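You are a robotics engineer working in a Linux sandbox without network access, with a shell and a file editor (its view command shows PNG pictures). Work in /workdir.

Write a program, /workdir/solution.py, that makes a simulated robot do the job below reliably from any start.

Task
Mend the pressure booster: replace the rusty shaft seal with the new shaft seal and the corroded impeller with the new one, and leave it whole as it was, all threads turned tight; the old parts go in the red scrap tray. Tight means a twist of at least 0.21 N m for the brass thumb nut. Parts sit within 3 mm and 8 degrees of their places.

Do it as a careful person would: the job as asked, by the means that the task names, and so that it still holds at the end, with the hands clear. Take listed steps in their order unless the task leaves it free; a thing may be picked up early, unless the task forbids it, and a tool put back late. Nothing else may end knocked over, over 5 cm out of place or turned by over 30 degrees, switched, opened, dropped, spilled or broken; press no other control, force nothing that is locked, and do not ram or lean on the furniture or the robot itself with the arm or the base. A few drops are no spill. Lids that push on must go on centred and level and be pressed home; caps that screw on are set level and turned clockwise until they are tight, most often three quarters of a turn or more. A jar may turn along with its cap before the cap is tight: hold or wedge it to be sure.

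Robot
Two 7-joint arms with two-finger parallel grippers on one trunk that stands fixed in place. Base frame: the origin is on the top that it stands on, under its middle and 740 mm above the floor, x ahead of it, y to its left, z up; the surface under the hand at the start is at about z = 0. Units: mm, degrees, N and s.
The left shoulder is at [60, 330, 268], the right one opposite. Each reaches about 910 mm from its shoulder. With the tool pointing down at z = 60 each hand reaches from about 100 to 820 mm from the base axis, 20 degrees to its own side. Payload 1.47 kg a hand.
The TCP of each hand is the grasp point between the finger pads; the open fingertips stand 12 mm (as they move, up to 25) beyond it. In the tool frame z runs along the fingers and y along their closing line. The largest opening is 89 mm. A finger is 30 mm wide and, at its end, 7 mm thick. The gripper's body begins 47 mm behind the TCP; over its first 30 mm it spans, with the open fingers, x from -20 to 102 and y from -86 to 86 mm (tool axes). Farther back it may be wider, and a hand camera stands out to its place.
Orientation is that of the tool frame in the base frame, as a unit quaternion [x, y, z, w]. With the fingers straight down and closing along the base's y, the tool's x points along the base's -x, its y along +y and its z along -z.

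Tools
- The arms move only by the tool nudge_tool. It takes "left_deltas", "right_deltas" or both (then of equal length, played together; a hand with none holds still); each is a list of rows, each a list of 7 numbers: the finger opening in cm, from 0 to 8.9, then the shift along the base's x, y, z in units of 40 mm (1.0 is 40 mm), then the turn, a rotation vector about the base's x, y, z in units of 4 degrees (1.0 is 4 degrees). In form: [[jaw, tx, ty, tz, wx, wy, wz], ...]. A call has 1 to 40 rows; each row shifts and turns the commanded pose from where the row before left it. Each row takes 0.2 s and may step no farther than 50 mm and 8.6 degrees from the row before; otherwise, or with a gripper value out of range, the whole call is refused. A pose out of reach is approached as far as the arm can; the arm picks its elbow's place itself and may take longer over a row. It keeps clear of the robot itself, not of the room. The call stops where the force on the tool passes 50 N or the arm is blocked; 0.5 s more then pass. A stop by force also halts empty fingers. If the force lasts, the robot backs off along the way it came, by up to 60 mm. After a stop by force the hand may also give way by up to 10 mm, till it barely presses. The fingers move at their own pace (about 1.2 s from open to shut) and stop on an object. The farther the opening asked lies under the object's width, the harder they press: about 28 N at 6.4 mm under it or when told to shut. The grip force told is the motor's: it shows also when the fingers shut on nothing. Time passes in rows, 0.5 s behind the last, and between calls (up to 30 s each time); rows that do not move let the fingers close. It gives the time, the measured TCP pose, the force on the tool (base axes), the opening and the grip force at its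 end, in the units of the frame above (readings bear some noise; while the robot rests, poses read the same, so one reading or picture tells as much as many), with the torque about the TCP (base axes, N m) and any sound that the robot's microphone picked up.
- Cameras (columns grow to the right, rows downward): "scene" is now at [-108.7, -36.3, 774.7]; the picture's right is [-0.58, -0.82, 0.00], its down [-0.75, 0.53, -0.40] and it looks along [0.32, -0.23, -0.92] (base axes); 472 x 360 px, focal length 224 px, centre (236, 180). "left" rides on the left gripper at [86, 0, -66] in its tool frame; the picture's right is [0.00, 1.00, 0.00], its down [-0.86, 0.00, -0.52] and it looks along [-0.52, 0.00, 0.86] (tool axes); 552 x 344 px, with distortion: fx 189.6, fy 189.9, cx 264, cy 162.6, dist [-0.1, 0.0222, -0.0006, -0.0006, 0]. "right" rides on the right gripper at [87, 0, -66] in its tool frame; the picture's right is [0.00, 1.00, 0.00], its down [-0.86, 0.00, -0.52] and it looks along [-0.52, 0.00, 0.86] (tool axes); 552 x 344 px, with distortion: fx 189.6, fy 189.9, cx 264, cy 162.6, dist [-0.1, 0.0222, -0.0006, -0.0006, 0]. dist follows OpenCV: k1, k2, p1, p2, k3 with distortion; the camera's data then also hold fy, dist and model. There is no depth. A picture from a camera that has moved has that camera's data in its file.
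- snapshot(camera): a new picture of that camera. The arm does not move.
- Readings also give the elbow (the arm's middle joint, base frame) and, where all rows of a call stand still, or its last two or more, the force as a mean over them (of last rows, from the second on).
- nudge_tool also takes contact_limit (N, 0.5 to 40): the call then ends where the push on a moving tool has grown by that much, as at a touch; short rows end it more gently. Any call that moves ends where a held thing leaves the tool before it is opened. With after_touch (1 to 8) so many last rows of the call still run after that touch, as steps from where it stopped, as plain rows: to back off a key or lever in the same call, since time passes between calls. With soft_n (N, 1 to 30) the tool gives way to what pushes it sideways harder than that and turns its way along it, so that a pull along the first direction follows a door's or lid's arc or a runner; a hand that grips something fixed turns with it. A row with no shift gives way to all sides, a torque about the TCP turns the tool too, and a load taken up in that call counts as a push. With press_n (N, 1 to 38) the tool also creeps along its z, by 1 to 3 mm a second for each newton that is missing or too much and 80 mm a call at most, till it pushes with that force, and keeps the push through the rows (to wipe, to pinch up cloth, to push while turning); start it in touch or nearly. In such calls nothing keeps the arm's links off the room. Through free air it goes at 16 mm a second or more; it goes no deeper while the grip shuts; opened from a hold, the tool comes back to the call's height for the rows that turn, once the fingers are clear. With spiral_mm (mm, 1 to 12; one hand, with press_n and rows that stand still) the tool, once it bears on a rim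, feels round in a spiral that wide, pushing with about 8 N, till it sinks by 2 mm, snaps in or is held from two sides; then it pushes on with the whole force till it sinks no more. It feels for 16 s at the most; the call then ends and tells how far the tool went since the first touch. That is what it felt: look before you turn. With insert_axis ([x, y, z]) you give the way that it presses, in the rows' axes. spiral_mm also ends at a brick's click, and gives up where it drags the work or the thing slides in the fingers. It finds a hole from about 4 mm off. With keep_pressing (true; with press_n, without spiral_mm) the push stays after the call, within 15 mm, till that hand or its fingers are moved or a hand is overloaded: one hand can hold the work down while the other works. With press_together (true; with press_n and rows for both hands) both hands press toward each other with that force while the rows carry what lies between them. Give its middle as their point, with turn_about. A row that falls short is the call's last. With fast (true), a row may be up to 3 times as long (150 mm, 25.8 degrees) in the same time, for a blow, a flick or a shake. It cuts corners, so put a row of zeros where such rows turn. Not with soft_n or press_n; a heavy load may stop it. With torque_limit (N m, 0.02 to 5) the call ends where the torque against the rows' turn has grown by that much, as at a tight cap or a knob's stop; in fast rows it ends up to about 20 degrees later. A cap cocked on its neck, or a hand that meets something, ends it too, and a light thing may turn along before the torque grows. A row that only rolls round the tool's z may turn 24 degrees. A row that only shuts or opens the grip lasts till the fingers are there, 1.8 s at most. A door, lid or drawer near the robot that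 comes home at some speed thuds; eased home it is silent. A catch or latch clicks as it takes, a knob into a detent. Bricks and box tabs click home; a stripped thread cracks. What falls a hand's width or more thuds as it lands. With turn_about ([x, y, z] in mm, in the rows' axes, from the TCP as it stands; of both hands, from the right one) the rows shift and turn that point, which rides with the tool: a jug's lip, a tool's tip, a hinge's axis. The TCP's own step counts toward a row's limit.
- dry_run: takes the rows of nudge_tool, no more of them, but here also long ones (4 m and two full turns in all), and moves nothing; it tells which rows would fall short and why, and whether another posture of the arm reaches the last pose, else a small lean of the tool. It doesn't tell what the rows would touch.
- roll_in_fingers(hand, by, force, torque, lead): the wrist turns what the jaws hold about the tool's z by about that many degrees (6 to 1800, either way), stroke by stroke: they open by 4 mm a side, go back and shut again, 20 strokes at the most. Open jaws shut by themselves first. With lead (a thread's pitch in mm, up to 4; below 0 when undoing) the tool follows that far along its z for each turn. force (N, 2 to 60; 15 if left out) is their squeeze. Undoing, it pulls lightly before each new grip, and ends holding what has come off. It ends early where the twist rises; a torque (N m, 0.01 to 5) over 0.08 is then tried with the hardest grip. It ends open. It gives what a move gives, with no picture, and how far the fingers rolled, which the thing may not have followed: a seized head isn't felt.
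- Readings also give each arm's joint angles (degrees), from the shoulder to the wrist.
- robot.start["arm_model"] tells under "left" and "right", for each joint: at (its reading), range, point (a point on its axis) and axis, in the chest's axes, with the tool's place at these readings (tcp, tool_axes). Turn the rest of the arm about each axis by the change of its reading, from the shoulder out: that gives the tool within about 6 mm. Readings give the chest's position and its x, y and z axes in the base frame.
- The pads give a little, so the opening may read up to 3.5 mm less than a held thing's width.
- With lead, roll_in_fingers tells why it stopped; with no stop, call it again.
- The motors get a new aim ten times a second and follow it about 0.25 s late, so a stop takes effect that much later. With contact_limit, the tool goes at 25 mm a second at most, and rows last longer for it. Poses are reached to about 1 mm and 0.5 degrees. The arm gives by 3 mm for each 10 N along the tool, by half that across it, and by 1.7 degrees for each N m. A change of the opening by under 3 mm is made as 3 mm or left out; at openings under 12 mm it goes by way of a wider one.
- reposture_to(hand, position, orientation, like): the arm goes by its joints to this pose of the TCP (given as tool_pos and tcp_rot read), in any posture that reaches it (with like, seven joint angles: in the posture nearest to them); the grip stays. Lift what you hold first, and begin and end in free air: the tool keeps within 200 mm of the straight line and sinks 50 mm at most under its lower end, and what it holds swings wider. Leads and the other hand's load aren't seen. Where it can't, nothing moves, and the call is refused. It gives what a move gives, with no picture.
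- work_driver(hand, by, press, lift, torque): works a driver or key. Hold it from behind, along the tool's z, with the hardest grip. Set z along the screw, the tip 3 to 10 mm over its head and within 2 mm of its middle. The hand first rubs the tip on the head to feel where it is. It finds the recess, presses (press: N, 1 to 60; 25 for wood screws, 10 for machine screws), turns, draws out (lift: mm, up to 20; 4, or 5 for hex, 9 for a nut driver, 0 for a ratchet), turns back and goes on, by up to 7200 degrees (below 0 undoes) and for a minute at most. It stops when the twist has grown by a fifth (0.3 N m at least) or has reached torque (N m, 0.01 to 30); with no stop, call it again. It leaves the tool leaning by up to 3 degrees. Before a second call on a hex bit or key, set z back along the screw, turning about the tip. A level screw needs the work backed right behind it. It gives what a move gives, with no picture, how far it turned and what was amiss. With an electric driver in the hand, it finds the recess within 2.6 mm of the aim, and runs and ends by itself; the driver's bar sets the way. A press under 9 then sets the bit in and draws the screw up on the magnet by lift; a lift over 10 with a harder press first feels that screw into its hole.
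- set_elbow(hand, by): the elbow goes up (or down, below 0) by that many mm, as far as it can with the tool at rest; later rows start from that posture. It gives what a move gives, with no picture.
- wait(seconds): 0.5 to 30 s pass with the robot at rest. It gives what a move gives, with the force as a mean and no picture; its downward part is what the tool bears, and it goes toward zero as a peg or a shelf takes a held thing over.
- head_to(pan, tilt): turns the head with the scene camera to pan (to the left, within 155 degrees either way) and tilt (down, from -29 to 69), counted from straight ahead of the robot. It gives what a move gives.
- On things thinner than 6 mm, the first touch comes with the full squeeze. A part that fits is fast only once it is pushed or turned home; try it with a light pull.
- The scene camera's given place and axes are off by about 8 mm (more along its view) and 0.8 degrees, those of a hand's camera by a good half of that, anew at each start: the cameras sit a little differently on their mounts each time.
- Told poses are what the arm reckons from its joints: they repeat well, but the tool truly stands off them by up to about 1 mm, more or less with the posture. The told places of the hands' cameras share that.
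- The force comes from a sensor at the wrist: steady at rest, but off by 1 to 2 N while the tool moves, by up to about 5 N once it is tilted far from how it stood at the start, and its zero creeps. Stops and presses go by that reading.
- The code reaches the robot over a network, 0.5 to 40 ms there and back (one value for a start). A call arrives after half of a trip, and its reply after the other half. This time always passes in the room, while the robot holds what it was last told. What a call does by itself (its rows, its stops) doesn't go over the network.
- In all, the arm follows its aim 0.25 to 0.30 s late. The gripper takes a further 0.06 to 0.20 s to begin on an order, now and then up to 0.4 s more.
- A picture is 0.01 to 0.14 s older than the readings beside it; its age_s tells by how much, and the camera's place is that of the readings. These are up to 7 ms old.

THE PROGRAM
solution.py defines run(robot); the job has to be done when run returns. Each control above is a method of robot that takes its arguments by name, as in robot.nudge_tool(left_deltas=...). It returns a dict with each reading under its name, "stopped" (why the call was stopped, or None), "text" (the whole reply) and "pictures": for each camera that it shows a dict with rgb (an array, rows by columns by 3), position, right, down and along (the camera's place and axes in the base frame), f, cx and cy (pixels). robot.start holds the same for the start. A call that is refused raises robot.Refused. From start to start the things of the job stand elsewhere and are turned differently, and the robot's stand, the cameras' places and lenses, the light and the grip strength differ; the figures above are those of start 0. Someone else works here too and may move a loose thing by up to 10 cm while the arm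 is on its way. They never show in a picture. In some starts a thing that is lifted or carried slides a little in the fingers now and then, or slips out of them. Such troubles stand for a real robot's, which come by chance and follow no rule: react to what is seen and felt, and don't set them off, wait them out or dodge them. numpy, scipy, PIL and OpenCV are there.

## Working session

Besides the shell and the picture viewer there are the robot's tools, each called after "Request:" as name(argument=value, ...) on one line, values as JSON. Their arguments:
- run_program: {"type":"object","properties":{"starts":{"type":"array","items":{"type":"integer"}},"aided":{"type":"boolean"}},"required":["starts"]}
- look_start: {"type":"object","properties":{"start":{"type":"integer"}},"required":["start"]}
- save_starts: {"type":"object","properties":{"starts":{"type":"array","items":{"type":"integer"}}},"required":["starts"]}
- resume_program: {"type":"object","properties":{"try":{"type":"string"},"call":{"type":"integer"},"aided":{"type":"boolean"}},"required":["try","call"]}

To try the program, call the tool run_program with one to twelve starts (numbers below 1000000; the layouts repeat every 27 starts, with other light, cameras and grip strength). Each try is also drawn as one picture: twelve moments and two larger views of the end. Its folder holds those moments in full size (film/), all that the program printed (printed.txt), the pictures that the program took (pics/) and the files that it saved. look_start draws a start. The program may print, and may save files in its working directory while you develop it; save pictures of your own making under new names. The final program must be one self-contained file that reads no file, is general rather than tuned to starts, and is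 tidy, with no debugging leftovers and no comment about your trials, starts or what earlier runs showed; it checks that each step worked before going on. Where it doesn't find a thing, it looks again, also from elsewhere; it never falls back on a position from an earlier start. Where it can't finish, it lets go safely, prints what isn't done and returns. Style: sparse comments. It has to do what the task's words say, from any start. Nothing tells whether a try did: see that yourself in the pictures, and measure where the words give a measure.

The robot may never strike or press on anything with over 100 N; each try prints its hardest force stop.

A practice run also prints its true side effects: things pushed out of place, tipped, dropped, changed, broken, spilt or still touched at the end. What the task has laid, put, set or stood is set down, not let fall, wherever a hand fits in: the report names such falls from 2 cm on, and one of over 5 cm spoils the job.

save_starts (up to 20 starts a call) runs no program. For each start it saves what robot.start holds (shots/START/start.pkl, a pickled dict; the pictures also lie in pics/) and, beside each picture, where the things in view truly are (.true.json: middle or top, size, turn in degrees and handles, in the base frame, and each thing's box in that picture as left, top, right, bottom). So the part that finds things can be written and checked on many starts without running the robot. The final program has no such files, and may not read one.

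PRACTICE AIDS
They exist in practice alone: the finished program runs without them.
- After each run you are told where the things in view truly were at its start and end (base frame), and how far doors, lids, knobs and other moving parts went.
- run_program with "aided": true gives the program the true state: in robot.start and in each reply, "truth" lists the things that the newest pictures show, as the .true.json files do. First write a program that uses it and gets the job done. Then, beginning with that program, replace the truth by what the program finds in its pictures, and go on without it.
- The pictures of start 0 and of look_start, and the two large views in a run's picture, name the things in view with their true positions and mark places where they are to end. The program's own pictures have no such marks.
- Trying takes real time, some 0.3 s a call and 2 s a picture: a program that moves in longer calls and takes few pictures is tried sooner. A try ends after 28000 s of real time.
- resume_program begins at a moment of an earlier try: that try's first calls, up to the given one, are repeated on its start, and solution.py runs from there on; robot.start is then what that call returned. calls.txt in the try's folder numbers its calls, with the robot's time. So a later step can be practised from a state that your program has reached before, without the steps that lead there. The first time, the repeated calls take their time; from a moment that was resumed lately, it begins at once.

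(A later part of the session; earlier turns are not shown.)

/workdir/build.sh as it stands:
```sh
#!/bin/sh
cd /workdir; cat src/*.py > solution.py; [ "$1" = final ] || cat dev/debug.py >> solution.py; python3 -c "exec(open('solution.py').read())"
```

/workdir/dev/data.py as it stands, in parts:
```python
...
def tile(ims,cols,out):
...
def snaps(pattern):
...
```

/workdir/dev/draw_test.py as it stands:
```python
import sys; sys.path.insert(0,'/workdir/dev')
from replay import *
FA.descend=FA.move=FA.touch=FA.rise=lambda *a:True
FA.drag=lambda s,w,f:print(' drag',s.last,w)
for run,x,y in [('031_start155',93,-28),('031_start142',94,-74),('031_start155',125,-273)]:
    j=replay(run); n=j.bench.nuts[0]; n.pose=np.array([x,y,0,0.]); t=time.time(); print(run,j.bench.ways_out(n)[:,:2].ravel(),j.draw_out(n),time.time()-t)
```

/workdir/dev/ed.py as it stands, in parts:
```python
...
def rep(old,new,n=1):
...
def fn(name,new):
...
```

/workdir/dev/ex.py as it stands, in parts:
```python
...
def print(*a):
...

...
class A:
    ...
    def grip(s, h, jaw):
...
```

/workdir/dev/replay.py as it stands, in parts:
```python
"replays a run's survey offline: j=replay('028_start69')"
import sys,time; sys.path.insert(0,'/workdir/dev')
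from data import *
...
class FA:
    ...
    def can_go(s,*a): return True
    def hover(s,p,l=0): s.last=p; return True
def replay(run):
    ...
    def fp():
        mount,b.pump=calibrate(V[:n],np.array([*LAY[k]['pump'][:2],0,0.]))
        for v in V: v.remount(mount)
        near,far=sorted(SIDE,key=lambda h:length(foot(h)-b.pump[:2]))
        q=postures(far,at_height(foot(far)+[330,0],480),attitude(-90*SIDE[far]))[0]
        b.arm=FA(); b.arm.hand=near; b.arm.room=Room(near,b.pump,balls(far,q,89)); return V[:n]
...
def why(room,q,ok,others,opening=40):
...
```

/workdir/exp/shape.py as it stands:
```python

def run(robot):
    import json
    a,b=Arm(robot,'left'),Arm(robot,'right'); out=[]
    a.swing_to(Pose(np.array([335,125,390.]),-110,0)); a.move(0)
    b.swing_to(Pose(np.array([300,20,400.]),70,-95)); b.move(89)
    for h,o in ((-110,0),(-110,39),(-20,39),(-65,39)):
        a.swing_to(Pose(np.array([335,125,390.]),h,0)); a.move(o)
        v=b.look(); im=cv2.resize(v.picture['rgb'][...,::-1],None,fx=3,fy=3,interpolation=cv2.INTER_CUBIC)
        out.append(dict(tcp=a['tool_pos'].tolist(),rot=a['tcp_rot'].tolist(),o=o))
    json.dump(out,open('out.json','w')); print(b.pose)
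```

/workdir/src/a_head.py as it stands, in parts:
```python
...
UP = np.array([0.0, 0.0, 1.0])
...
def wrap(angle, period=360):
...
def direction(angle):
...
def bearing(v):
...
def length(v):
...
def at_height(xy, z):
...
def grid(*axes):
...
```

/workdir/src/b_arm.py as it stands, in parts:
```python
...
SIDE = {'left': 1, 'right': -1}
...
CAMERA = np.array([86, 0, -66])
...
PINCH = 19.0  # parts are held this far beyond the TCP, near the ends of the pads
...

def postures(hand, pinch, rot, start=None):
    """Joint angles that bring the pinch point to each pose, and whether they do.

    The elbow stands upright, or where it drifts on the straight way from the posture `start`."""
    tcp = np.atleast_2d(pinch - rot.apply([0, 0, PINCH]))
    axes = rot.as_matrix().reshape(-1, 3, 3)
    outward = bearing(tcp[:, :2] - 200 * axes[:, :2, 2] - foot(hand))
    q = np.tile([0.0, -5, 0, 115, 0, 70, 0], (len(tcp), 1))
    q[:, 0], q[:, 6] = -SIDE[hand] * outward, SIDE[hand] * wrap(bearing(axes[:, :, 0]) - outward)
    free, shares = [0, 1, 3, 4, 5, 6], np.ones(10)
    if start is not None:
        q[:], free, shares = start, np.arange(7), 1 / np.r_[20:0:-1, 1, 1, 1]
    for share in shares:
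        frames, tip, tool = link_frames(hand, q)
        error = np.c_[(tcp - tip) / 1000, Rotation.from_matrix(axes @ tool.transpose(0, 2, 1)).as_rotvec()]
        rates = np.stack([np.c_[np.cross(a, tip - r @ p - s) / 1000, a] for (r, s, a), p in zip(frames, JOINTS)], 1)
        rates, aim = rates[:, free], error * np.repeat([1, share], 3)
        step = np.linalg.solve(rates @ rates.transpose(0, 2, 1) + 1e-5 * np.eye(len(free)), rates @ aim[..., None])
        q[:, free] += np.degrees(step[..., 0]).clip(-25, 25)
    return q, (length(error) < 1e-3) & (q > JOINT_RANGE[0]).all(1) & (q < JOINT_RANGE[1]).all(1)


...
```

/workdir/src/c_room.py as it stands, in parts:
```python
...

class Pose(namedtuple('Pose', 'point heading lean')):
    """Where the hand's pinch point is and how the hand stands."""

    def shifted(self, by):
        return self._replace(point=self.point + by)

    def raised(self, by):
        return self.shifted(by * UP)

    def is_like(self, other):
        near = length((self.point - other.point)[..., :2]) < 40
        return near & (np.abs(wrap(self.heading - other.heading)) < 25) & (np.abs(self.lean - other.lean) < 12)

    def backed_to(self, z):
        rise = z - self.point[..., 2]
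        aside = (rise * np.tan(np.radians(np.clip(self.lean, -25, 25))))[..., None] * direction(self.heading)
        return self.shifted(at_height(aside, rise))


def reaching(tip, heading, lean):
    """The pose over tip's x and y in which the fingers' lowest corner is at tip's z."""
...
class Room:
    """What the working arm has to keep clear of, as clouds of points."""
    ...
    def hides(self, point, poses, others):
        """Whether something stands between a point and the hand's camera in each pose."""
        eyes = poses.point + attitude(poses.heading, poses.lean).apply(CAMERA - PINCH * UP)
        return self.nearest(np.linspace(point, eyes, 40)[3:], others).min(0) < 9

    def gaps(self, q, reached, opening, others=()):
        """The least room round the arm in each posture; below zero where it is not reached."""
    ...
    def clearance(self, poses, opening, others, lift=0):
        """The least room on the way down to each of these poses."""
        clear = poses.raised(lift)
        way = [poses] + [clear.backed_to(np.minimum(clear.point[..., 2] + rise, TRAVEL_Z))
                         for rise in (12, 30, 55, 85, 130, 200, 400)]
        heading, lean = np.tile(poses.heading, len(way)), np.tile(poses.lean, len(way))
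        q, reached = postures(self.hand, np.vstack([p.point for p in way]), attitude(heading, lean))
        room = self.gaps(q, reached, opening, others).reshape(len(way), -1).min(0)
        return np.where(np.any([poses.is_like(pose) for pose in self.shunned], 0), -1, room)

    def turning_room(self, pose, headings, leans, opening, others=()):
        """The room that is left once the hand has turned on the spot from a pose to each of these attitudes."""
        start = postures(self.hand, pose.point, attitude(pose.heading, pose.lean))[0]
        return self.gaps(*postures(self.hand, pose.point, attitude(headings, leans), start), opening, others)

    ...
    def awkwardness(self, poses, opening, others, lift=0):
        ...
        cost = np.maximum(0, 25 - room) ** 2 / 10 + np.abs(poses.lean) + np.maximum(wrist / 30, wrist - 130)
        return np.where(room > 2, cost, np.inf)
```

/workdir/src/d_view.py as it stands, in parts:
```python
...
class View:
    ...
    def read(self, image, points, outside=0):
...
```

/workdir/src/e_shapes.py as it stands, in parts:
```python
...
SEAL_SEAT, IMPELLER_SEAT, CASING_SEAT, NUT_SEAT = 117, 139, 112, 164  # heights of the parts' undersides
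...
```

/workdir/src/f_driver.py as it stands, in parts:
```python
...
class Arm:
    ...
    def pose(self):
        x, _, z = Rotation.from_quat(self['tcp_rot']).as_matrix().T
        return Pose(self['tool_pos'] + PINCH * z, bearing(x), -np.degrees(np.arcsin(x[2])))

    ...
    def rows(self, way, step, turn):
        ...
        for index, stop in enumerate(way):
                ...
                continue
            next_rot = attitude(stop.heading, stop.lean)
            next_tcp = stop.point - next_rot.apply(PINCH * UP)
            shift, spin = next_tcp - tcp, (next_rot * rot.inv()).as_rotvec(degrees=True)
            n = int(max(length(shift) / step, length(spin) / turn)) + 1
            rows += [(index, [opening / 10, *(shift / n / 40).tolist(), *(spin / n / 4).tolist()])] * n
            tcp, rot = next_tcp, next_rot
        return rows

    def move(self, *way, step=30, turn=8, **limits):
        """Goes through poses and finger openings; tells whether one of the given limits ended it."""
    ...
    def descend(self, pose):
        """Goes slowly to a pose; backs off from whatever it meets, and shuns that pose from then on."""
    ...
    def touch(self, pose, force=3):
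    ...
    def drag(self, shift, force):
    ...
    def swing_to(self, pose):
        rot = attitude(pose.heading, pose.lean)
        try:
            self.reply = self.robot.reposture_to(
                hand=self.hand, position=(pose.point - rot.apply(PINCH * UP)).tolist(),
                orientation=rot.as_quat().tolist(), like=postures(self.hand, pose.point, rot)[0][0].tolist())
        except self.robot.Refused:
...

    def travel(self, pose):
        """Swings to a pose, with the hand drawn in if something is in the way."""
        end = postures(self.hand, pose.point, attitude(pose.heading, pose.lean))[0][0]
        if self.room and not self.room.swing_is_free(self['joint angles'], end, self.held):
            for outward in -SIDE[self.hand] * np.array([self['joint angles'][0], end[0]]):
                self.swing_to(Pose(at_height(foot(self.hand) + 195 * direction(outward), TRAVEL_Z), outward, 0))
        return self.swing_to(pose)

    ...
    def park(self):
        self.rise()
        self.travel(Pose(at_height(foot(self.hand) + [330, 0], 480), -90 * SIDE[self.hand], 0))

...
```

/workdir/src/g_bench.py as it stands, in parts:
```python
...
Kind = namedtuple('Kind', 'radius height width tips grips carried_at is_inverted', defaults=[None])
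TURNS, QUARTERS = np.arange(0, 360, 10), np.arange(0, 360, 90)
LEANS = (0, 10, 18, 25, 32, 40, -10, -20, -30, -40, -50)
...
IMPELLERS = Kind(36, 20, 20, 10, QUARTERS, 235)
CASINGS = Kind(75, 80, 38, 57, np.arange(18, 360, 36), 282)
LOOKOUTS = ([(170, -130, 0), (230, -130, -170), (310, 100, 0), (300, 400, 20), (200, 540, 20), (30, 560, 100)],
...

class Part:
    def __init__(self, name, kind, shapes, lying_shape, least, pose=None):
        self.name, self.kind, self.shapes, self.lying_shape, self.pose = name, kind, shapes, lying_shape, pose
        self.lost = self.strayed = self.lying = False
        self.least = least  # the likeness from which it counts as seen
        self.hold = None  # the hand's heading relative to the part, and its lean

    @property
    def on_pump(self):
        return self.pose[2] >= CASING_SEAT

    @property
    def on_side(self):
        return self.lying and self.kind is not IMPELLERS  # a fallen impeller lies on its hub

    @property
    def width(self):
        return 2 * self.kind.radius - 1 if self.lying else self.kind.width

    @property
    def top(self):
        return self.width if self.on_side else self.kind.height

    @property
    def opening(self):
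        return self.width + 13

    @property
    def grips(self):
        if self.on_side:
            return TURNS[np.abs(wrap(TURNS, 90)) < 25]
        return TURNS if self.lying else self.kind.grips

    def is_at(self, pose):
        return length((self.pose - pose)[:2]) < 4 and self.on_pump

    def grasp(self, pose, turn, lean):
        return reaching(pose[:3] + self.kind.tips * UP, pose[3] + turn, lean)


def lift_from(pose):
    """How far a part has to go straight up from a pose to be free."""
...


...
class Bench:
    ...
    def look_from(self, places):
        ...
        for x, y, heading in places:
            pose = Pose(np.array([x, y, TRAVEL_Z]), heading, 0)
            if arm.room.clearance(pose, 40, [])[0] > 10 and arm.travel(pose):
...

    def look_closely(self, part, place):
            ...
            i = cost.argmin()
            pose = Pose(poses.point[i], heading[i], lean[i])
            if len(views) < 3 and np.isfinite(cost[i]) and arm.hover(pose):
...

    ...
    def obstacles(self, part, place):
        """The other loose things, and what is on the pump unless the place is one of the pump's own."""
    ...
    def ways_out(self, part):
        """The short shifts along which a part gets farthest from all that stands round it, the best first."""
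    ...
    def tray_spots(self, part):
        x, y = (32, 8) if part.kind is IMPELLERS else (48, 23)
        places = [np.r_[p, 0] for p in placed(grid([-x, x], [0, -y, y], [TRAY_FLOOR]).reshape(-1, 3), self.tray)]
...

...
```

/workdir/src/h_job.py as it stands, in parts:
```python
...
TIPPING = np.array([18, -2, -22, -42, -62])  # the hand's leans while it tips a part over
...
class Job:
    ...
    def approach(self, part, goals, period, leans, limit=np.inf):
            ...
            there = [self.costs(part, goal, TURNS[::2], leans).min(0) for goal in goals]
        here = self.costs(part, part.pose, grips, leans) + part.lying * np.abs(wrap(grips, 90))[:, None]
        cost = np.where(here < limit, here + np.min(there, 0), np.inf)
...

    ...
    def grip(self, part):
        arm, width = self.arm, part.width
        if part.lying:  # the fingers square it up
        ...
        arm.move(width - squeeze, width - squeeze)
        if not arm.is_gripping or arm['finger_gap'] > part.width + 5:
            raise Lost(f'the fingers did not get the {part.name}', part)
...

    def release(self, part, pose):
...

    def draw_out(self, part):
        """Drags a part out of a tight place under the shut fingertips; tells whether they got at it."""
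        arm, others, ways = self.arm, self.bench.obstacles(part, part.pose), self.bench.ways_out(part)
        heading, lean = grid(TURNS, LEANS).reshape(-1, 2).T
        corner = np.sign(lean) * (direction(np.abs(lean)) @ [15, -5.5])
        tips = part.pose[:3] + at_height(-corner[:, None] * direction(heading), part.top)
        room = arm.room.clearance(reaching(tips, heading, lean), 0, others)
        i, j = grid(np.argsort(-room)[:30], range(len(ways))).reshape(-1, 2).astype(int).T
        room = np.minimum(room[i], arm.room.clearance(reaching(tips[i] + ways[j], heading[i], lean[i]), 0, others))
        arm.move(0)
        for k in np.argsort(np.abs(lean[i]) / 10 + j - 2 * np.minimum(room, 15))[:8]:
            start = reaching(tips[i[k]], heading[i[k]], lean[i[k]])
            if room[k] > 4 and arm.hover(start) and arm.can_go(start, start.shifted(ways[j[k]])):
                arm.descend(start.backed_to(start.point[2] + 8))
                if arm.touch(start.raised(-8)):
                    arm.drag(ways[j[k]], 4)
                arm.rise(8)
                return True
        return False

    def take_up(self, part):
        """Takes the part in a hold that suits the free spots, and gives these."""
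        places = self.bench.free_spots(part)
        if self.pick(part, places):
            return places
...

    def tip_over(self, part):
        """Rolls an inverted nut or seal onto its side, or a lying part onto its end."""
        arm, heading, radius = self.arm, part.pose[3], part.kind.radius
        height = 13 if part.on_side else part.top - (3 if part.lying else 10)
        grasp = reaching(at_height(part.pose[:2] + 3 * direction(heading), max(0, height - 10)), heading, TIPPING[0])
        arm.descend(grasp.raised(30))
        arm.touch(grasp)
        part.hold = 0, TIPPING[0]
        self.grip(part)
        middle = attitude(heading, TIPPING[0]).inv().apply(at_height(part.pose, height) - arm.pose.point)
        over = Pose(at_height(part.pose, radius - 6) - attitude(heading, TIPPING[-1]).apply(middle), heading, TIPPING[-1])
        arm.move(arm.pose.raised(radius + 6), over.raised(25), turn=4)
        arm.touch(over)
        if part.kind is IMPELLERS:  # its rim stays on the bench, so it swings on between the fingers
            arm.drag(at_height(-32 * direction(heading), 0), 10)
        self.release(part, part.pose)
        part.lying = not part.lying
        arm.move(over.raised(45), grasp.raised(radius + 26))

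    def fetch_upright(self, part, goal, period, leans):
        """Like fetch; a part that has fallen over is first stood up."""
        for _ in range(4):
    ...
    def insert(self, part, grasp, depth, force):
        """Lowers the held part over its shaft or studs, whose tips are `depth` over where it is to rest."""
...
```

```bash
cd /workdir; python3 - <<'E'
import sys; sys.path.insert(0,'dev')
from ed import *
fn('attitude','''
def attitude(heading, lean=0, cant=0):
    """Fingers down, the camera toward `heading`; the wrist leans toward the camera by `lean`, sideways by `cant`."""
    return Rotation.from_euler('ZYX', np.stack(np.broadcast_arrays(heading + 180, 180 - lean, cant), -1), degrees=True)
''')
rep("""namedtuple('Pose', 'point heading lean')):
    \"\"\"Where the hand's pinch point is and how the hand stands.\"\"\"
""","""namedtuple('Pose', 'point heading lean cant', defaults=[0, 0])):
    \"\"\"Where the hand's pinch point is and how the hand stands.\"\"\"

    @property
    def rot(self):
        return attitude(self.heading, self.lean, self.cant)

    @property
    def tcp(self):
        return self.point - self.rot.apply(PINCH * UP)

    def take(self, index):
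        return Pose(*(field[index] if np.ndim(field) else field for field in self))
""")
fn('backed_to','''
    def backed_to(self, z):
        """Drawn back toward the wrist, but never by more than 25 degrees off the vertical."""
        rise, back = z - self.point[..., 2], self.rot.apply(-UP)
        slope = back[..., :2] / np.maximum(back[..., 2], length(back[..., :2]) / np.tan(np.radians(25)))[..., None]
        return self.shifted(at_height(rise[..., None] * slope, rise))
''')
rep("attitude(poses.heading, poses.lean).apply(CAMERA - PINCH * UP)","poses.rot.apply(CAMERA)")
rep("eyes = poses.point +","eyes = poses.tcp +")
rep("""def postures(hand, pinch, rot, start=None):
    \"\"\"Joint angles that bring the pinch point to each pose, and whether they do.""","""def postures(hand, poses, start=None):
    \"\"\"Joint angles that bring the hand to each pose, and whether they do.""")
rep("""    tcp = np.atleast_2d(pinch - rot.apply([0, 0, PINCH]))
    axes = rot.as_matrix().reshape(-1, 3, 3)
""","""    tcp, axes = poses.tcp.reshape(-1, 3), poses.rot.as_matrix().reshape(-1, 3, 3)
""")
rep("""        heading, lean = np.tile(poses.heading, len(way)), np.tile(poses.lean, len(way))
        q, reached = postures(self.hand, np.vstack([p.point for p in way]), attitude(heading, lean))
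""","""        angles = np.tile(np.reshape(np.broadcast_arrays(*poses[1:]), (3, -1)), len(way))
        q, reached = postures(self.hand, Pose(np.vstack([p.point for p in way]), *angles))
""")
rep("""        start = postures(self.hand, pose.point, attitude(pose.heading, pose.lean))[0]
        return self.gaps(*postures(self.hand, pose.point, attitude(headings, leans), start), opening, others)""","""        start = postures(self.hand, pose)[0]
        return self.gaps(*postures(self.hand, Pose(pose.point, headings, leans), start), opening, others)""")
rep("""        x, _, z = Rotation.from_quat(self['tcp_rot']).as_matrix().T
        return Pose(self['tool_pos'] + PINCH * z, bearing(x), -np.degrees(np.arcsin(x[2])))""","""        x, y, z = Rotation.from_quat(self['tcp_rot']).as_matrix().T
        return Pose(self['tool_pos'] + PINCH * z, bearing(x), *np.degrees([np.arcsin(-x[2]), np.arctan2(-y[2], -z[2])]))""")
rep("""            next_rot = attitude(stop.heading, stop.lean)
            next_tcp = stop.point - next_rot.apply(PINCH * UP)
            shift, spin = next_tcp - tcp, (next_rot * rot.inv()).as_rotvec(degrees=True)""","""            shift, spin = stop.tcp - tcp, (stop.rot * rot.inv()).as_rotvec(degrees=True)""")
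rep("tcp, rot = next_tcp, next_rot","tcp, rot = stop.tcp, stop.rot")
rep("""        rot = attitude(pose.heading, pose.lean)
        try:
            self.reply = self.robot.reposture_to(
                hand=self.hand, position=(pose.point - rot.apply(PINCH * UP)).tolist(),
                orientation=rot.as_quat().tolist(), like=postures(self.hand, pose.point, rot)[0][0].tolist())""","""        try:
            self.reply = self.robot.reposture_to(hand=self.hand, position=pose.tcp.tolist(),
                                                 orientation=pose.rot.as_quat().tolist(),
                                                 like=postures(self.hand, pose)[0][0].tolist())""")
rep("postures(self.hand, pose.point, attitude(pose.heading, pose.lean))[0][0]","postures(self.hand, pose)[0][0]")
rep("pose = Pose(poses.point[i], heading[i], lean[i])","pose = poses.take(i)")
rep("TRAVEL_Z), outward, 0))","TRAVEL_Z), outward))")
rep("-90 * SIDE[self.hand], 0))","-90 * SIDE[self.hand]))")
rep("TRAVEL_Z]), heading, 0)","TRAVEL_Z]), heading)")
fn('draw_out','''
    def draw_out(self, part):
        """Drags a part out of a tight place under the shut fingertips; tells whether they got at it."""
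        arm, others, ways = self.arm, self.bench.obstacles(part, part.pose), self.bench.ways_out(part)
        angles = grid(TURNS[::2], (-50, -35, -20, 0, 20, 35), (-50, -25, 0, 25, 50)).reshape(-1, 3).T
        corners = at_height(np.sign(angles[1:].T) * [15, 5], 6)
        poses = Pose(part.pose[:3] + part.top * UP - attitude(*angles).apply(corners), *angles)
        room = arm.room.clearance(poses, 0, others)
        i, j = grid(np.argsort(-room)[:80], range(len(ways))).reshape(-1, 2).astype(int).T
        poses = poses.take(i)
        room = np.minimum(room[i], arm.room.clearance(poses.shifted(ways[j]), 0, others))
        cost = np.where(room > 5, np.hypot(poses.lean, poses.cant) / 10 + j - 2 * np.minimum(room, 15), np.inf)
        arm.move(0)
        for _ in range(8):
            start, way = poses.take(cost.argmin()), ways[j[cost.argmin()]]
            if np.isfinite(cost.min()) and arm.hover(start) and arm.can_go(start, start.shifted(way)):
                arm.descend(start.backed_to(start.point[2] + 6))
                if arm.touch(start.raised(-8)):
                    arm.drag(way, 4)
                arm.rise()
                return True
            cost[poses.is_like(start)] = np.inf
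        return False
''')
E
grep -n "attitude(" src/*.py; sed -i 's/postures(far,at_height(foot(far)+\[330,0\],480),attitude(-90\*SIDE\[far\]))/postures(far,Pose(at_height(foot(far)+[330,0],480),-90*SIDE[far]))/' dev/*.py; python3 dev/draw_test.py; python3 - <<'E'
import sys; sys.path.insert(0,'/workdir/dev')
from replay import *
class R: start=dict(left_finger_gap=0,left_tool_pos=[0,0,0],left_tcp_rot=attitude(30,-20,40).as_quat())
print(Arm(R,'left').pose)
run=[d.split('/')[3] for d in sorted(glob.glob('/workdir/runs/0[23][089]*/snaps.jsonl')) if int(d.split('start')[1][:-12])%27==16][-1]
j=replay(run); b=j.bench; s=b.new_seal; print(run,s.pose,b.pump)
for p in b.nuts+[b.casing,b.old_impeller,b.old_seal]: p.pose=np.array([900,900,0,0.])
H=grid(TURNS,LEANS).reshape(-1,2).T; o=b.obstacles(s,s.pose); g=s.grasp(s.pose,*H); c=b.arm.room.clearance(g,40,o)
for i in np.argsort(-c)[:8]: print(H[:,i],round(c[i],1),why(b.arm.room,*postures(b.arm.hand,g.take(i)),o))
os.system(f'grep "approach new seal" /workdir/runs/{run}/log.txt')
E
```

```text
src/b_arm.py:16:def attitude(heading, lean=0, cant=0):
src/c_room.py:13:        return attitude(self.heading, self.lean, self.cant)
src/h_job.py:99:        poses = Pose(part.pose[:3] + part.top * UP - attitude(*angles).apply(corners), *angles)
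src/h_job.py:202:        middle = attitude(heading, TIPPING[0]).inv().apply(at_height(part.pose, height) - arm.pose.point)
src/h_job.py:203:        over = Pose(at_height(part.pose, radius - 6) - attitude(heading, TIPPING[-1]).apply(middle), heading, TIPPING[-1])
 drag Pose(point=array([ 88., -22.,  30.]), heading=np.float64(140.0), lean=np.float64(-35.0), cant=np.float64(50.0)) [ 8. 44.  0.]
031_start155 [  8.  44.  23.  39.  -8.  44.  34.  29. -22.  39.  42.  15. -34.  29.  45.   0.] True 1.2855186462402344
 drag Pose(point=array([ 90., -76.,  31.]), heading=np.float64(180.0), lean=np.float64(-50.0), cant=np.float64(25.0)) [34. 29.  0.]
031_start142 [-22.  39. -34.  29.  34.  29.  42.  15. -42.  15.  23.  39.  -8.  44.  45.   0.] True 1.3459501266479492
 drag Pose(point=array([ 128., -262.,   27.]), heading=np.float64(260.0), lean=np.float64(20.0), cant=np.float64(-50.0)) [42. 15.  0.]
031_start155 [ 42.  15.  45.   0.  34.  29.  23.  39.  42. -15.   8.  44.  -8.  44.  34. -29.] True 1.3129103183746338
    > approach new seal False None
    > approach new seal True (190, -50)
    > approach new seal True (90, 10)
Pose(point=array([ -2.,  13., -14.]), heading=np.float64(30.00000000000001), lean=np.float64(-19.999999999999996), cant=np.float64(40.0))
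028_start70 [ 72. -56.   0.  -1.] [  97. -170.    0.   -1.]
[190. -50.] 2.7 3 [ 120. -115.   64.] l0 b39
[200. -50.] 1.9 8 [ 87. -90.  10.] l0 b34
[200. -40.] 1.8 5 [ 81. -11.  90.] l0 b28
[290. -50.] -1.0 j7
[ 80. -40.] -1.0 j4
[290. -30.] -1.0 j7
[300.  32.] -1.0 j4
[300.  40.] -1.0 j
```

```bash
cd /workdir; sed -i 's/return np.where(room > 2, cost, np.inf)/return np.where(room > 0, cost, np.inf)/' src/c_room.py; python3 dev/resume.py 031_start155 321 'n=b.nuts[0]; n.pose=A([193.,-33,0,0]); n.lost=True; j.recover(); go(10,11)' >/dev/null
```

```text
(no output)
```

Request:
resume_program(try="031_start155", call=321, aided=true)

```text
start 155: the program ran to its end; ended at 1082 s after 166 calls; force stops 0; side effects: none; picture: runs/037_start155/film.png
truly, at the start (base frame, mm): new shaft seal middle [44.0, 198.0, 11.0], turned 150.0 degrees; new impeller middle [226.0, 49.0, 10.0], turned -32.0 degrees; booster casing middle [147.0, -120.0, 152.0], turned -90.0 degrees; brass thumb nut middle [210.0, -120.0, 172.0], turned -90.0 degrees; brass thumb nut middle [120.0, -65.0, 172.0], turned -90.0 degrees; brass thumb nut middle [120.0, -175.0, 172.0], turned -90.0 degrees; pump scrap top [187.0, -495.0, 4.0], turned -108.0 degrees; blue float middle [378.0, -340.0, 21.0], turned -79.0 degrees; booster leaflet middle [445.0, 170.0, 133.0], turned -97.0 degrees; red scrap tray middle [187.0, -495.0, 14.0], turned -108.0 degrees
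truly, at the end (base frame, mm): booster casing middle [147.0, -121.0, 152.0], turned -90.0 degrees; brass thumb nut middle [210.0, -120.0, 172.0], turned -26.0 degrees; brass thumb nut middle [303.0, -281.0, 8.0], turned 120.0 degrees; brass thumb nut middle [177.0, 145.0, 8.0], turned -168.0 degrees; rusty shaft seal middle [144.0, -476.0, 15.0], turned 133.0 degrees; corroded impeller middle [220.0, -507.0, 14.0], turned 130.0 degrees; pump scrap top [187.0, -495.0, 4.0], turned -108.0 degrees; blue float middle [378.0, -340.0, 21.0], turned -79.0 degrees; booster leaflet middle [445.0, 170.0, 133.0], turned -97.0 degrees
While screwing the nuts on: the nut had to be drawn out of a tight place.
done
```

```bash
cd /workdir; ./lg 037_start155 0 200 150 | grep -E "match|draw_out|drag|PRINT|DRY|seek nut|inverted|tipping" | head -40
```

```text
 > match 3 0 1.83 [93.1 -27.9 0.0 6.0]
 > match 3 360 1.29 [94.1 -26.9 0.0 206.0]
 > seek nut [93.1 -27.9 0.0 6.0] False
29 take_up.draw_out 719.9 [49.5 17.8 370.0] F [1.5 0.1 0.1] Tz -0.05 gap 0.0 N21
35 draw_out.descend 742.4 [105.6 -13.2 44.7] F [1.6 0.5 0.0] Tz -0.04 gap 0.0 N21
36 draw_out.touch 744.4 [104.2 -14.6 37.2] F [1.3 0.7 0.3] Tz 0.00 gap 0.0 N21 STOP7 touch; the commanded pose now lies on the row's line as far along
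37 draw_out.drag 750.9 [113.3 30.6 36.6] F [1.4 -0.5 3.9] Tz 0.02 gap 0.0 N21
38 draw_out.rise 753.9 [250.1 93.3 358.5] F [1.5 0.5 0.3] Tz -0.03 gap 0.0 N21
PRINT While screwing the nuts on: the nut had to be drawn out of a tight place.
 > match 3 0 1.90 [104.6 16.2 0.0 -2.0]
 > match 3 360 1.15 [105.6 18.2 0.0 266.0]
 > seek nut [104.6 16.2 0.0 -2.0] False
94 fetch_upright.holds_inverted.look SNAP
 > holds_inverted True
 > tipping_place [337.3 -140.7 0.0 109.3]
134 fetch_upright.holds_inverted.look SNAP
 > holds_inverted False
PRINT done
```

```bash
cd /workdir; python3 dev/resume.py 031_start140 249 'n=b.new_impeller; n.pose=A([313.,335,0,0]); n.lost=True; j.recover(); go(8,9)'
```

```text
[[ 302.  145.    0.    0.]
 [ 284.   62.    0.    0.]
 [ 232.    0.    0.    0.]
 [ 217.  504.    0.   10.]
 [ 239. -181.    4.  -71.]
 [ 158. -175.    4.  -35.]
 [ 337.  504.    0. -116.]
 [ 148.  180.  117.   -0.]]
```

Request:
resume_program(try="031_start140", call=249, aided=true)

```text
start 140: the program ran to its end; ended at 1289 s after 276 calls; force stops 0; side effects: pump impeller is still touched; picture: runs/038_start140/film.png
truly, at the start (base frame, mm): new impeller middle [274.0, 341.0, 10.0], turned -9.0 degrees; booster casing middle [147.0, 180.0, 152.0], turned -90.0 degrees; brass thumb nut middle [210.0, 180.0, 172.0], turned -90.0 degrees; brass thumb nut middle [120.0, 235.0, 172.0], turned -90.0 degrees; brass thumb nut middle [120.0, 125.0, 172.0], turned -90.0 degrees; pump scrap top [208.0, -179.0, 4.0], turned -93.0 degrees; blue float middle [378.0, -40.0, 21.0], turned -79.0 degrees; blue nozzle strip middle [478.0, 100.0, 8.0], turned -92.0 degrees; booster leaflet middle [466.0, 413.0, 133.0], turned -89.0 degrees
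truly, at the end (base frame, mm): new shaft seal middle [148.0, 180.0, 128.0], turned -24.0 degrees; new impeller middle [293.0, 686.0, 11.0], turned 88.0 degrees; booster casing middle [217.0, 504.0, 40.0], turned 10.0 degrees; brass thumb nut middle [303.0, 145.0, 8.0], turned 168.0 degrees; brass thumb nut middle [282.0, 66.0, 8.0], turned 8.0 degrees; brass thumb nut middle [232.0, 0.0, 8.0], turned -177.0 degrees; rusty shaft seal middle [158.0, -175.0, 15.0], turned -35.0 degrees; corroded impeller middle [239.0, -181.0, 14.0], turned -71.0 degrees; pump scrap top [208.0, -179.0, 4.0], turned -93.0 degrees; booster leaflet middle [478.0, 415.0, 133.0], turned -91.0 degrees
While fitting the new impeller: the new impeller slipped out of the fingers.
While fitting the new impeller: the new impeller slipped out of the fingers.
While fitting the new impeller: the fingers did not get the new impeller.
While fitting the new impeller: the fingers did not get the new impeller.
While fitting the new impeller: the fingers did not get the new impeller.
While fitting the new impeller: the fingers did not get the new impeller.
Not done fitting the new impeller
```

```bash
cd /workdir; ./lg 038_start140 0 300 130 | grep -E "match|draw_out|drag|PRINT|DRY|seek new|inverted|tipping_place \[|tip_over|# new imp|approach new|grip" | head -50
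```

```text
 # new impeller [337 504 10] -116 180
 > match 3 180 1.26 [336.1 504.0 0.0 60.0]
 > match 3 180 1.93 [336.1 504.0 0.0 64.0]
 > seek new impeller [336.1 504.0 0.0 64.0] True
 > approach new impeller True (100 0)
32 pick.grip 625.4 [335.7 503.7 35.0] F [0.0 0.7 0.6] Tz 0.01 gap 70.9 N17
 # new impeller [337 503 10] -116 180
 # new impeller [337 503 18] -116 180
 # new impeller [337 503 229] -116 180
 # new impeller [362 682 230] 78 162
 > tipping_place [292.0 685.6 0.0 -3.1]
 # new impeller [291 685 229] 77 180
 # new impeller [290 685 12] 72 177
PRINT While fitting the new impeller: the new impeller slipped out of the fingers.
 # new impeller [290 685 10] 70 180
 > match 3 180 1.21 [289.1 685.0 0.0 74.0]
 > match 3 180 1.94 [288.6 685.5 0.0 70.0]
 > seek new impeller [288.6 685.5 0.0 70.0] True
 > approach new impeller True (0 0)
72 pick.grip 731.2 [288.3 684.9 35.1] F [-0.2 1.0 0.2] Tz 0.01 gap 72.0 N17
 # new impeller [288 686 10] 70 180
 # new impeller [288 686 18] 70 180
 # new impeller [289 685 18] 71 180
PRINT While fitting the new impeller: the new impeller slipped out of the fingers.
 # new impeller [289 685 10] 71 180
 > match 3 180 1.20 [287.9 685.0 0.0 72.0]
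 > match 3 180 1.93 [287.9 685.5 0.0 70.0]
 > seek new impeller [287.9 685.5 0.0 70.0] True
 > approach new impeller True (0 0)
107 pick.grip 824.2 [287.8 685.8 34.3] F [-0.3 0.7 0.4] Tz 0.01 gap 72.0 N17
 # new impeller [288 686 10] 71 180
 # new impeller [287 686 18] 71 180
 # new impeller [287 686 230] 71 180
 # new impeller [364 682 230] -2 162
 > tipping_place [292.0 685.6 0.0 -3.1]
 # new impeller [293 685 230] -2 180
 # new impeller [292 686 55] -2 180
 # new impeller [292 686 18] -2 180
 # new impeller [293 685 10] -2 180
122 tip_over.descend 858.3 [299.6 686.0 64.4] F [-0.1 0.5 0.5] Tz 0.02 gap 83.6 N0
123 tip_over.touch 862.9 [300.8 686.0 34.6] F [0.1 0.5 0.6] Tz 0.03 gap 83.6 N0
124 tip_over.grip 864.4 [304.8 687.4 40.2] F [2.3 0.7 11.4] Tz 0.03 gap 58.3 N4
 # new impeller [293 683 13] 1 166
PRINT While fitting the new impeller: the fingers did not get the new impeller.
 # new impeller [286 683 13] 8 156
 # new impeller [285 687 10] 8 180
 > match 3 180 1.22 [283.6 687.5 0.0 10.0]
 > match 3 180 1.93 [284.1 688.0 0.0 8.0]
 > seek new impeller [284.1 688.0 0.0 8.0] True
 > approach new impeller True (90 0)
```

```bash
cd /workdir; python3 - <<'E'
import sys,re; sys.path.insert(0,'dev')
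from ed import *
fn('reaching','''
def reaching(tip, heading, lean, opening=0):
    """The pose over tip's x and y in which the fingers' lowest corner is at tip's z."""
    beyond = 5.5 - 0.22 * max(opening - 40, 0)  # the fingers draw back as they open
    drop = direction(np.abs(lean)) @ [beyond, 15]
    return Pose(tip + np.multiply.outer(drop, UP), heading, lean)
''')
s=open('src/g_bench.py').read()
a,b=s.index('class Part:'),s.index('def lift_from')
s=s[:a]+'''class Part:
    def __init__(self, name, kind, shapes, lying_shape, least, pose=None):
        self.name, self.upright_kind, self.shapes, self.lying_shape, self.pose = name, kind, shapes, lying_shape, pose
        self.lost = self.strayed = self.lying = False
        self.least = least  # the likeness from which it counts as seen
        self.hold = None  # the hand's heading relative to the part, and its lean

    @property
    def kind(self):
        return CAPSIZED_IMPELLERS if self.lying and self.upright_kind is IMPELLERS else self.upright_kind

    @property
    def on_side(self):
        return self.lying and self.kind is not CAPSIZED_IMPELLERS

    @property
    def on_pump(self):
        return self.pose[2] >= CASING_SEAT

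    @property
    def opening(self):
        return self.kind.width + 13

    @property
    def grips(self):
        return TURNS[np.abs(wrap(TURNS, 90)) < 25] if self.on_side else self.kind.grips

    def is_at(self, pose):
        return length((self.pose - pose)[:2]) < 4 and self.on_pump

    def grasp(self, pose, turn, lean):
        return reaching(pose[:3] + self.kind.tips * UP, pose[3] + turn, lean, self.kind.width)


'''+s[b:]
open('src/g_bench.py','w').write(s)
rep("CASINGS = Kind(","CAPSIZED_IMPELLERS = Kind(36, 20, 71, 6, TURNS, 235)\nCASINGS = Kind(")
rep("(32, 8) if part.kind is IMPELLERS","(32, 8) if part.upright_kind is IMPELLERS")
rep("arm, width = self.arm, part.width","arm, width = self.arm, part.kind.width")
rep("> part.width + 5","> part.kind.width + 5")
rep("+ part.lying * np.abs(wrap(grips","+ part.on_side * np.abs(wrap(grips")
rep("""        poses = Pose(part.pose[:3] + part.top * UP -""","""        top = part.pose[:3] + (part.kind.width if part.on_side else part.kind.height) * UP
        poses = Pose(top -""")
fn('tip_over','''
    def tip_over(self, part):
        """Rolls an inverted nut or seal onto its side, or a lying part onto its underside."""
        arm, heading, kind = self.arm, part.pose[3], part.kind
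        height = 13 if part.on_side else kind.height - (2 if part.lying else 10)
        tip = at_height(part.pose[:2] + 3 * direction(heading), np.clip(height - 10, 0, 3))
        grasp = reaching(tip, heading, TIPPING[0], kind.width)
        arm.descend(grasp.raised(30))
        arm.touch(grasp)
        part.hold = 0, TIPPING[0]
        self.grip(part)
        over = Pose(at_height(part.pose, kind.radius - 6), heading, TIPPING[-1])
        over = over.shifted((over.rot * grasp.rot.inv()).apply(arm.pose.point - at_height(part.pose, height)))
        arm.move(arm.pose.raised(kind.radius + 6), over.raised(25), turn=4)
        arm.touch(over)
        if kind is CAPSIZED_IMPELLERS:  # its rim stays on the bench, so it swings on between the fingers
            arm.drag(at_height(-25 * direction(heading), 0), 10)
        self.release(part, part.pose)
        part.lying = not part.lying
        arm.move(over.raised(45), grasp.raised(kind.radius + 26))
''')
E
python3 dev/resume.py 031_start140 249 'n=b.new_impeller; n.pose=A([336.1,504,0,0]); n.lying=n.strayed=True; go(8,9)' > /dev/null
```

```text
(no output)
```

Request:
resume_program(try="031_start140", call=249, aided=true)

```text
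start 140: the program ran to its end; ended at 698 s after 62 calls; force stops 0; side effects: none; picture: runs/039_start140/film.png
truly, at the start (base frame, mm): new impeller middle [274.0, 341.0, 10.0], turned -9.0 degrees; booster casing middle [147.0, 180.0, 152.0], turned -90.0 degrees; brass thumb nut middle [210.0, 180.0, 172.0], turned -90.0 degrees; brass thumb nut middle [120.0, 235.0, 172.0], turned -90.0 degrees; brass thumb nut middle [120.0, 125.0, 172.0], turned -90.0 degrees; pump scrap top [208.0, -179.0, 4.0], turned -93.0 degrees; blue float middle [378.0, -40.0, 21.0], turned -79.0 degrees; blue nozzle strip middle [478.0, 100.0, 8.0], turned -92.0 degrees; booster leaflet middle [466.0, 413.0, 133.0], turned -89.0 degrees
truly, at the end (base frame, mm): new shaft seal middle [148.0, 180.0, 128.0], turned -24.0 degrees; new impeller middle [148.0, 180.0, 149.0], turned -90.0 degrees; booster casing middle [217.0, 504.0, 40.0], turned 10.0 degrees; brass thumb nut middle [303.0, 145.0, 8.0], turned 168.0 degrees; brass thumb nut middle [282.0, 66.0, 8.0], turned 8.0 degrees; brass thumb nut middle [232.0, 0.0, 8.0], turned -177.0 degrees; rusty shaft seal middle [158.0, -175.0, 15.0], turned -35.0 degrees; corroded impeller middle [239.0, -181.0, 14.0], turned -71.0 degrees; pump scrap top [208.0, -179.0, 4.0], turned -93.0 degrees
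done
```

```bash
cd /workdir; ./lg 039_start140 0 300 130 | grep -E "match|draw_out|drag|PRINT|DRY|seek new|inverted|tipping_place \[|tip_over|# new imp|approach new|grip" | sed -n 11,48p
```

```text
 # new impeller [284 686 55] 61 180
 # new impeller [292 685 18] 61 180
 # new impeller [292 685 10] 61 180
24 tip_over.descend 608.4 [303.4 685.8 55.5] F [0.1 0.4 0.6] Tz 0.03 gap 84.0 N0
25 tip_over.touch 613.2 [300.4 685.7 23.6] F [0.5 0.3 0.3] Tz 0.02 gap 84.0 N0
26 tip_over.grip 615.0 [300.7 685.8 23.6] F [0.3 0.3 0.4] Tz 0.02 gap 71.6 N16
 # new impeller [292 686 10] 61 180
27 fetch_upright.tip_over 620.2 [287.9 686.3 63.7] F [-0.8 0.4 -2.0] Tz -0.04 gap 71.6 N17
 # new impeller [300 686 52] 82 100
28 tip_over.touch 623.7 [288.7 686.6 46.5] F [-0.3 0.4 -0.9] Tz -0.06 gap 71.6 N17 STOP15 touch; the commanded pose now lies on th
 # new impeller [300 686 35] 82 100
29 tip_over.drag 627.7 [262.9 687.8 32.6] F [-0.5 -0.3 1.9] Tz -0.09 gap 69.2 N16
 # new impeller [268 687 33] 98 50
30 tip_over.release 629.6 [262.8 687.7 32.5] F [-0.4 0.3 -1.4] Tz -0.05 gap 84.0 N0
 # new impeller [251 689 10] 99 0
31 fetch_upright.tip_over 632.8 [301.7 685.5 85.5] F [0.3 -0.1 -0.1] Tz 0.01 gap 84.0 N0
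 > approach new impeller True (90 0)
 > approach new impeller True (0 0)
47 pick.grip 672.6 [250.6 688.7 34.5] F [0.2 0.7 0.6] Tz -0.01 gap 19.9 N17
 # new impeller [250 689 10] 102 0
 # new impeller [251 689 18] 102 0
 # new impeller [251 689 230] 102 0
 # new impeller [148 180 230] -90 0
 # new impeller [148 180 197] -90 0
 # new impeller [148 180 179] -90 0
 # new impeller [148 180 164] -90 0
 # new impeller [148 180 149] -90 0
PRINT done
```

```bash
cd /workdir; sed -i 's/at_height(-25 \* direction(heading), 0)/at_height(-21 * direction(heading), 0)/' src/h_job.py; ./build.sh
```

```text
(no output)
```

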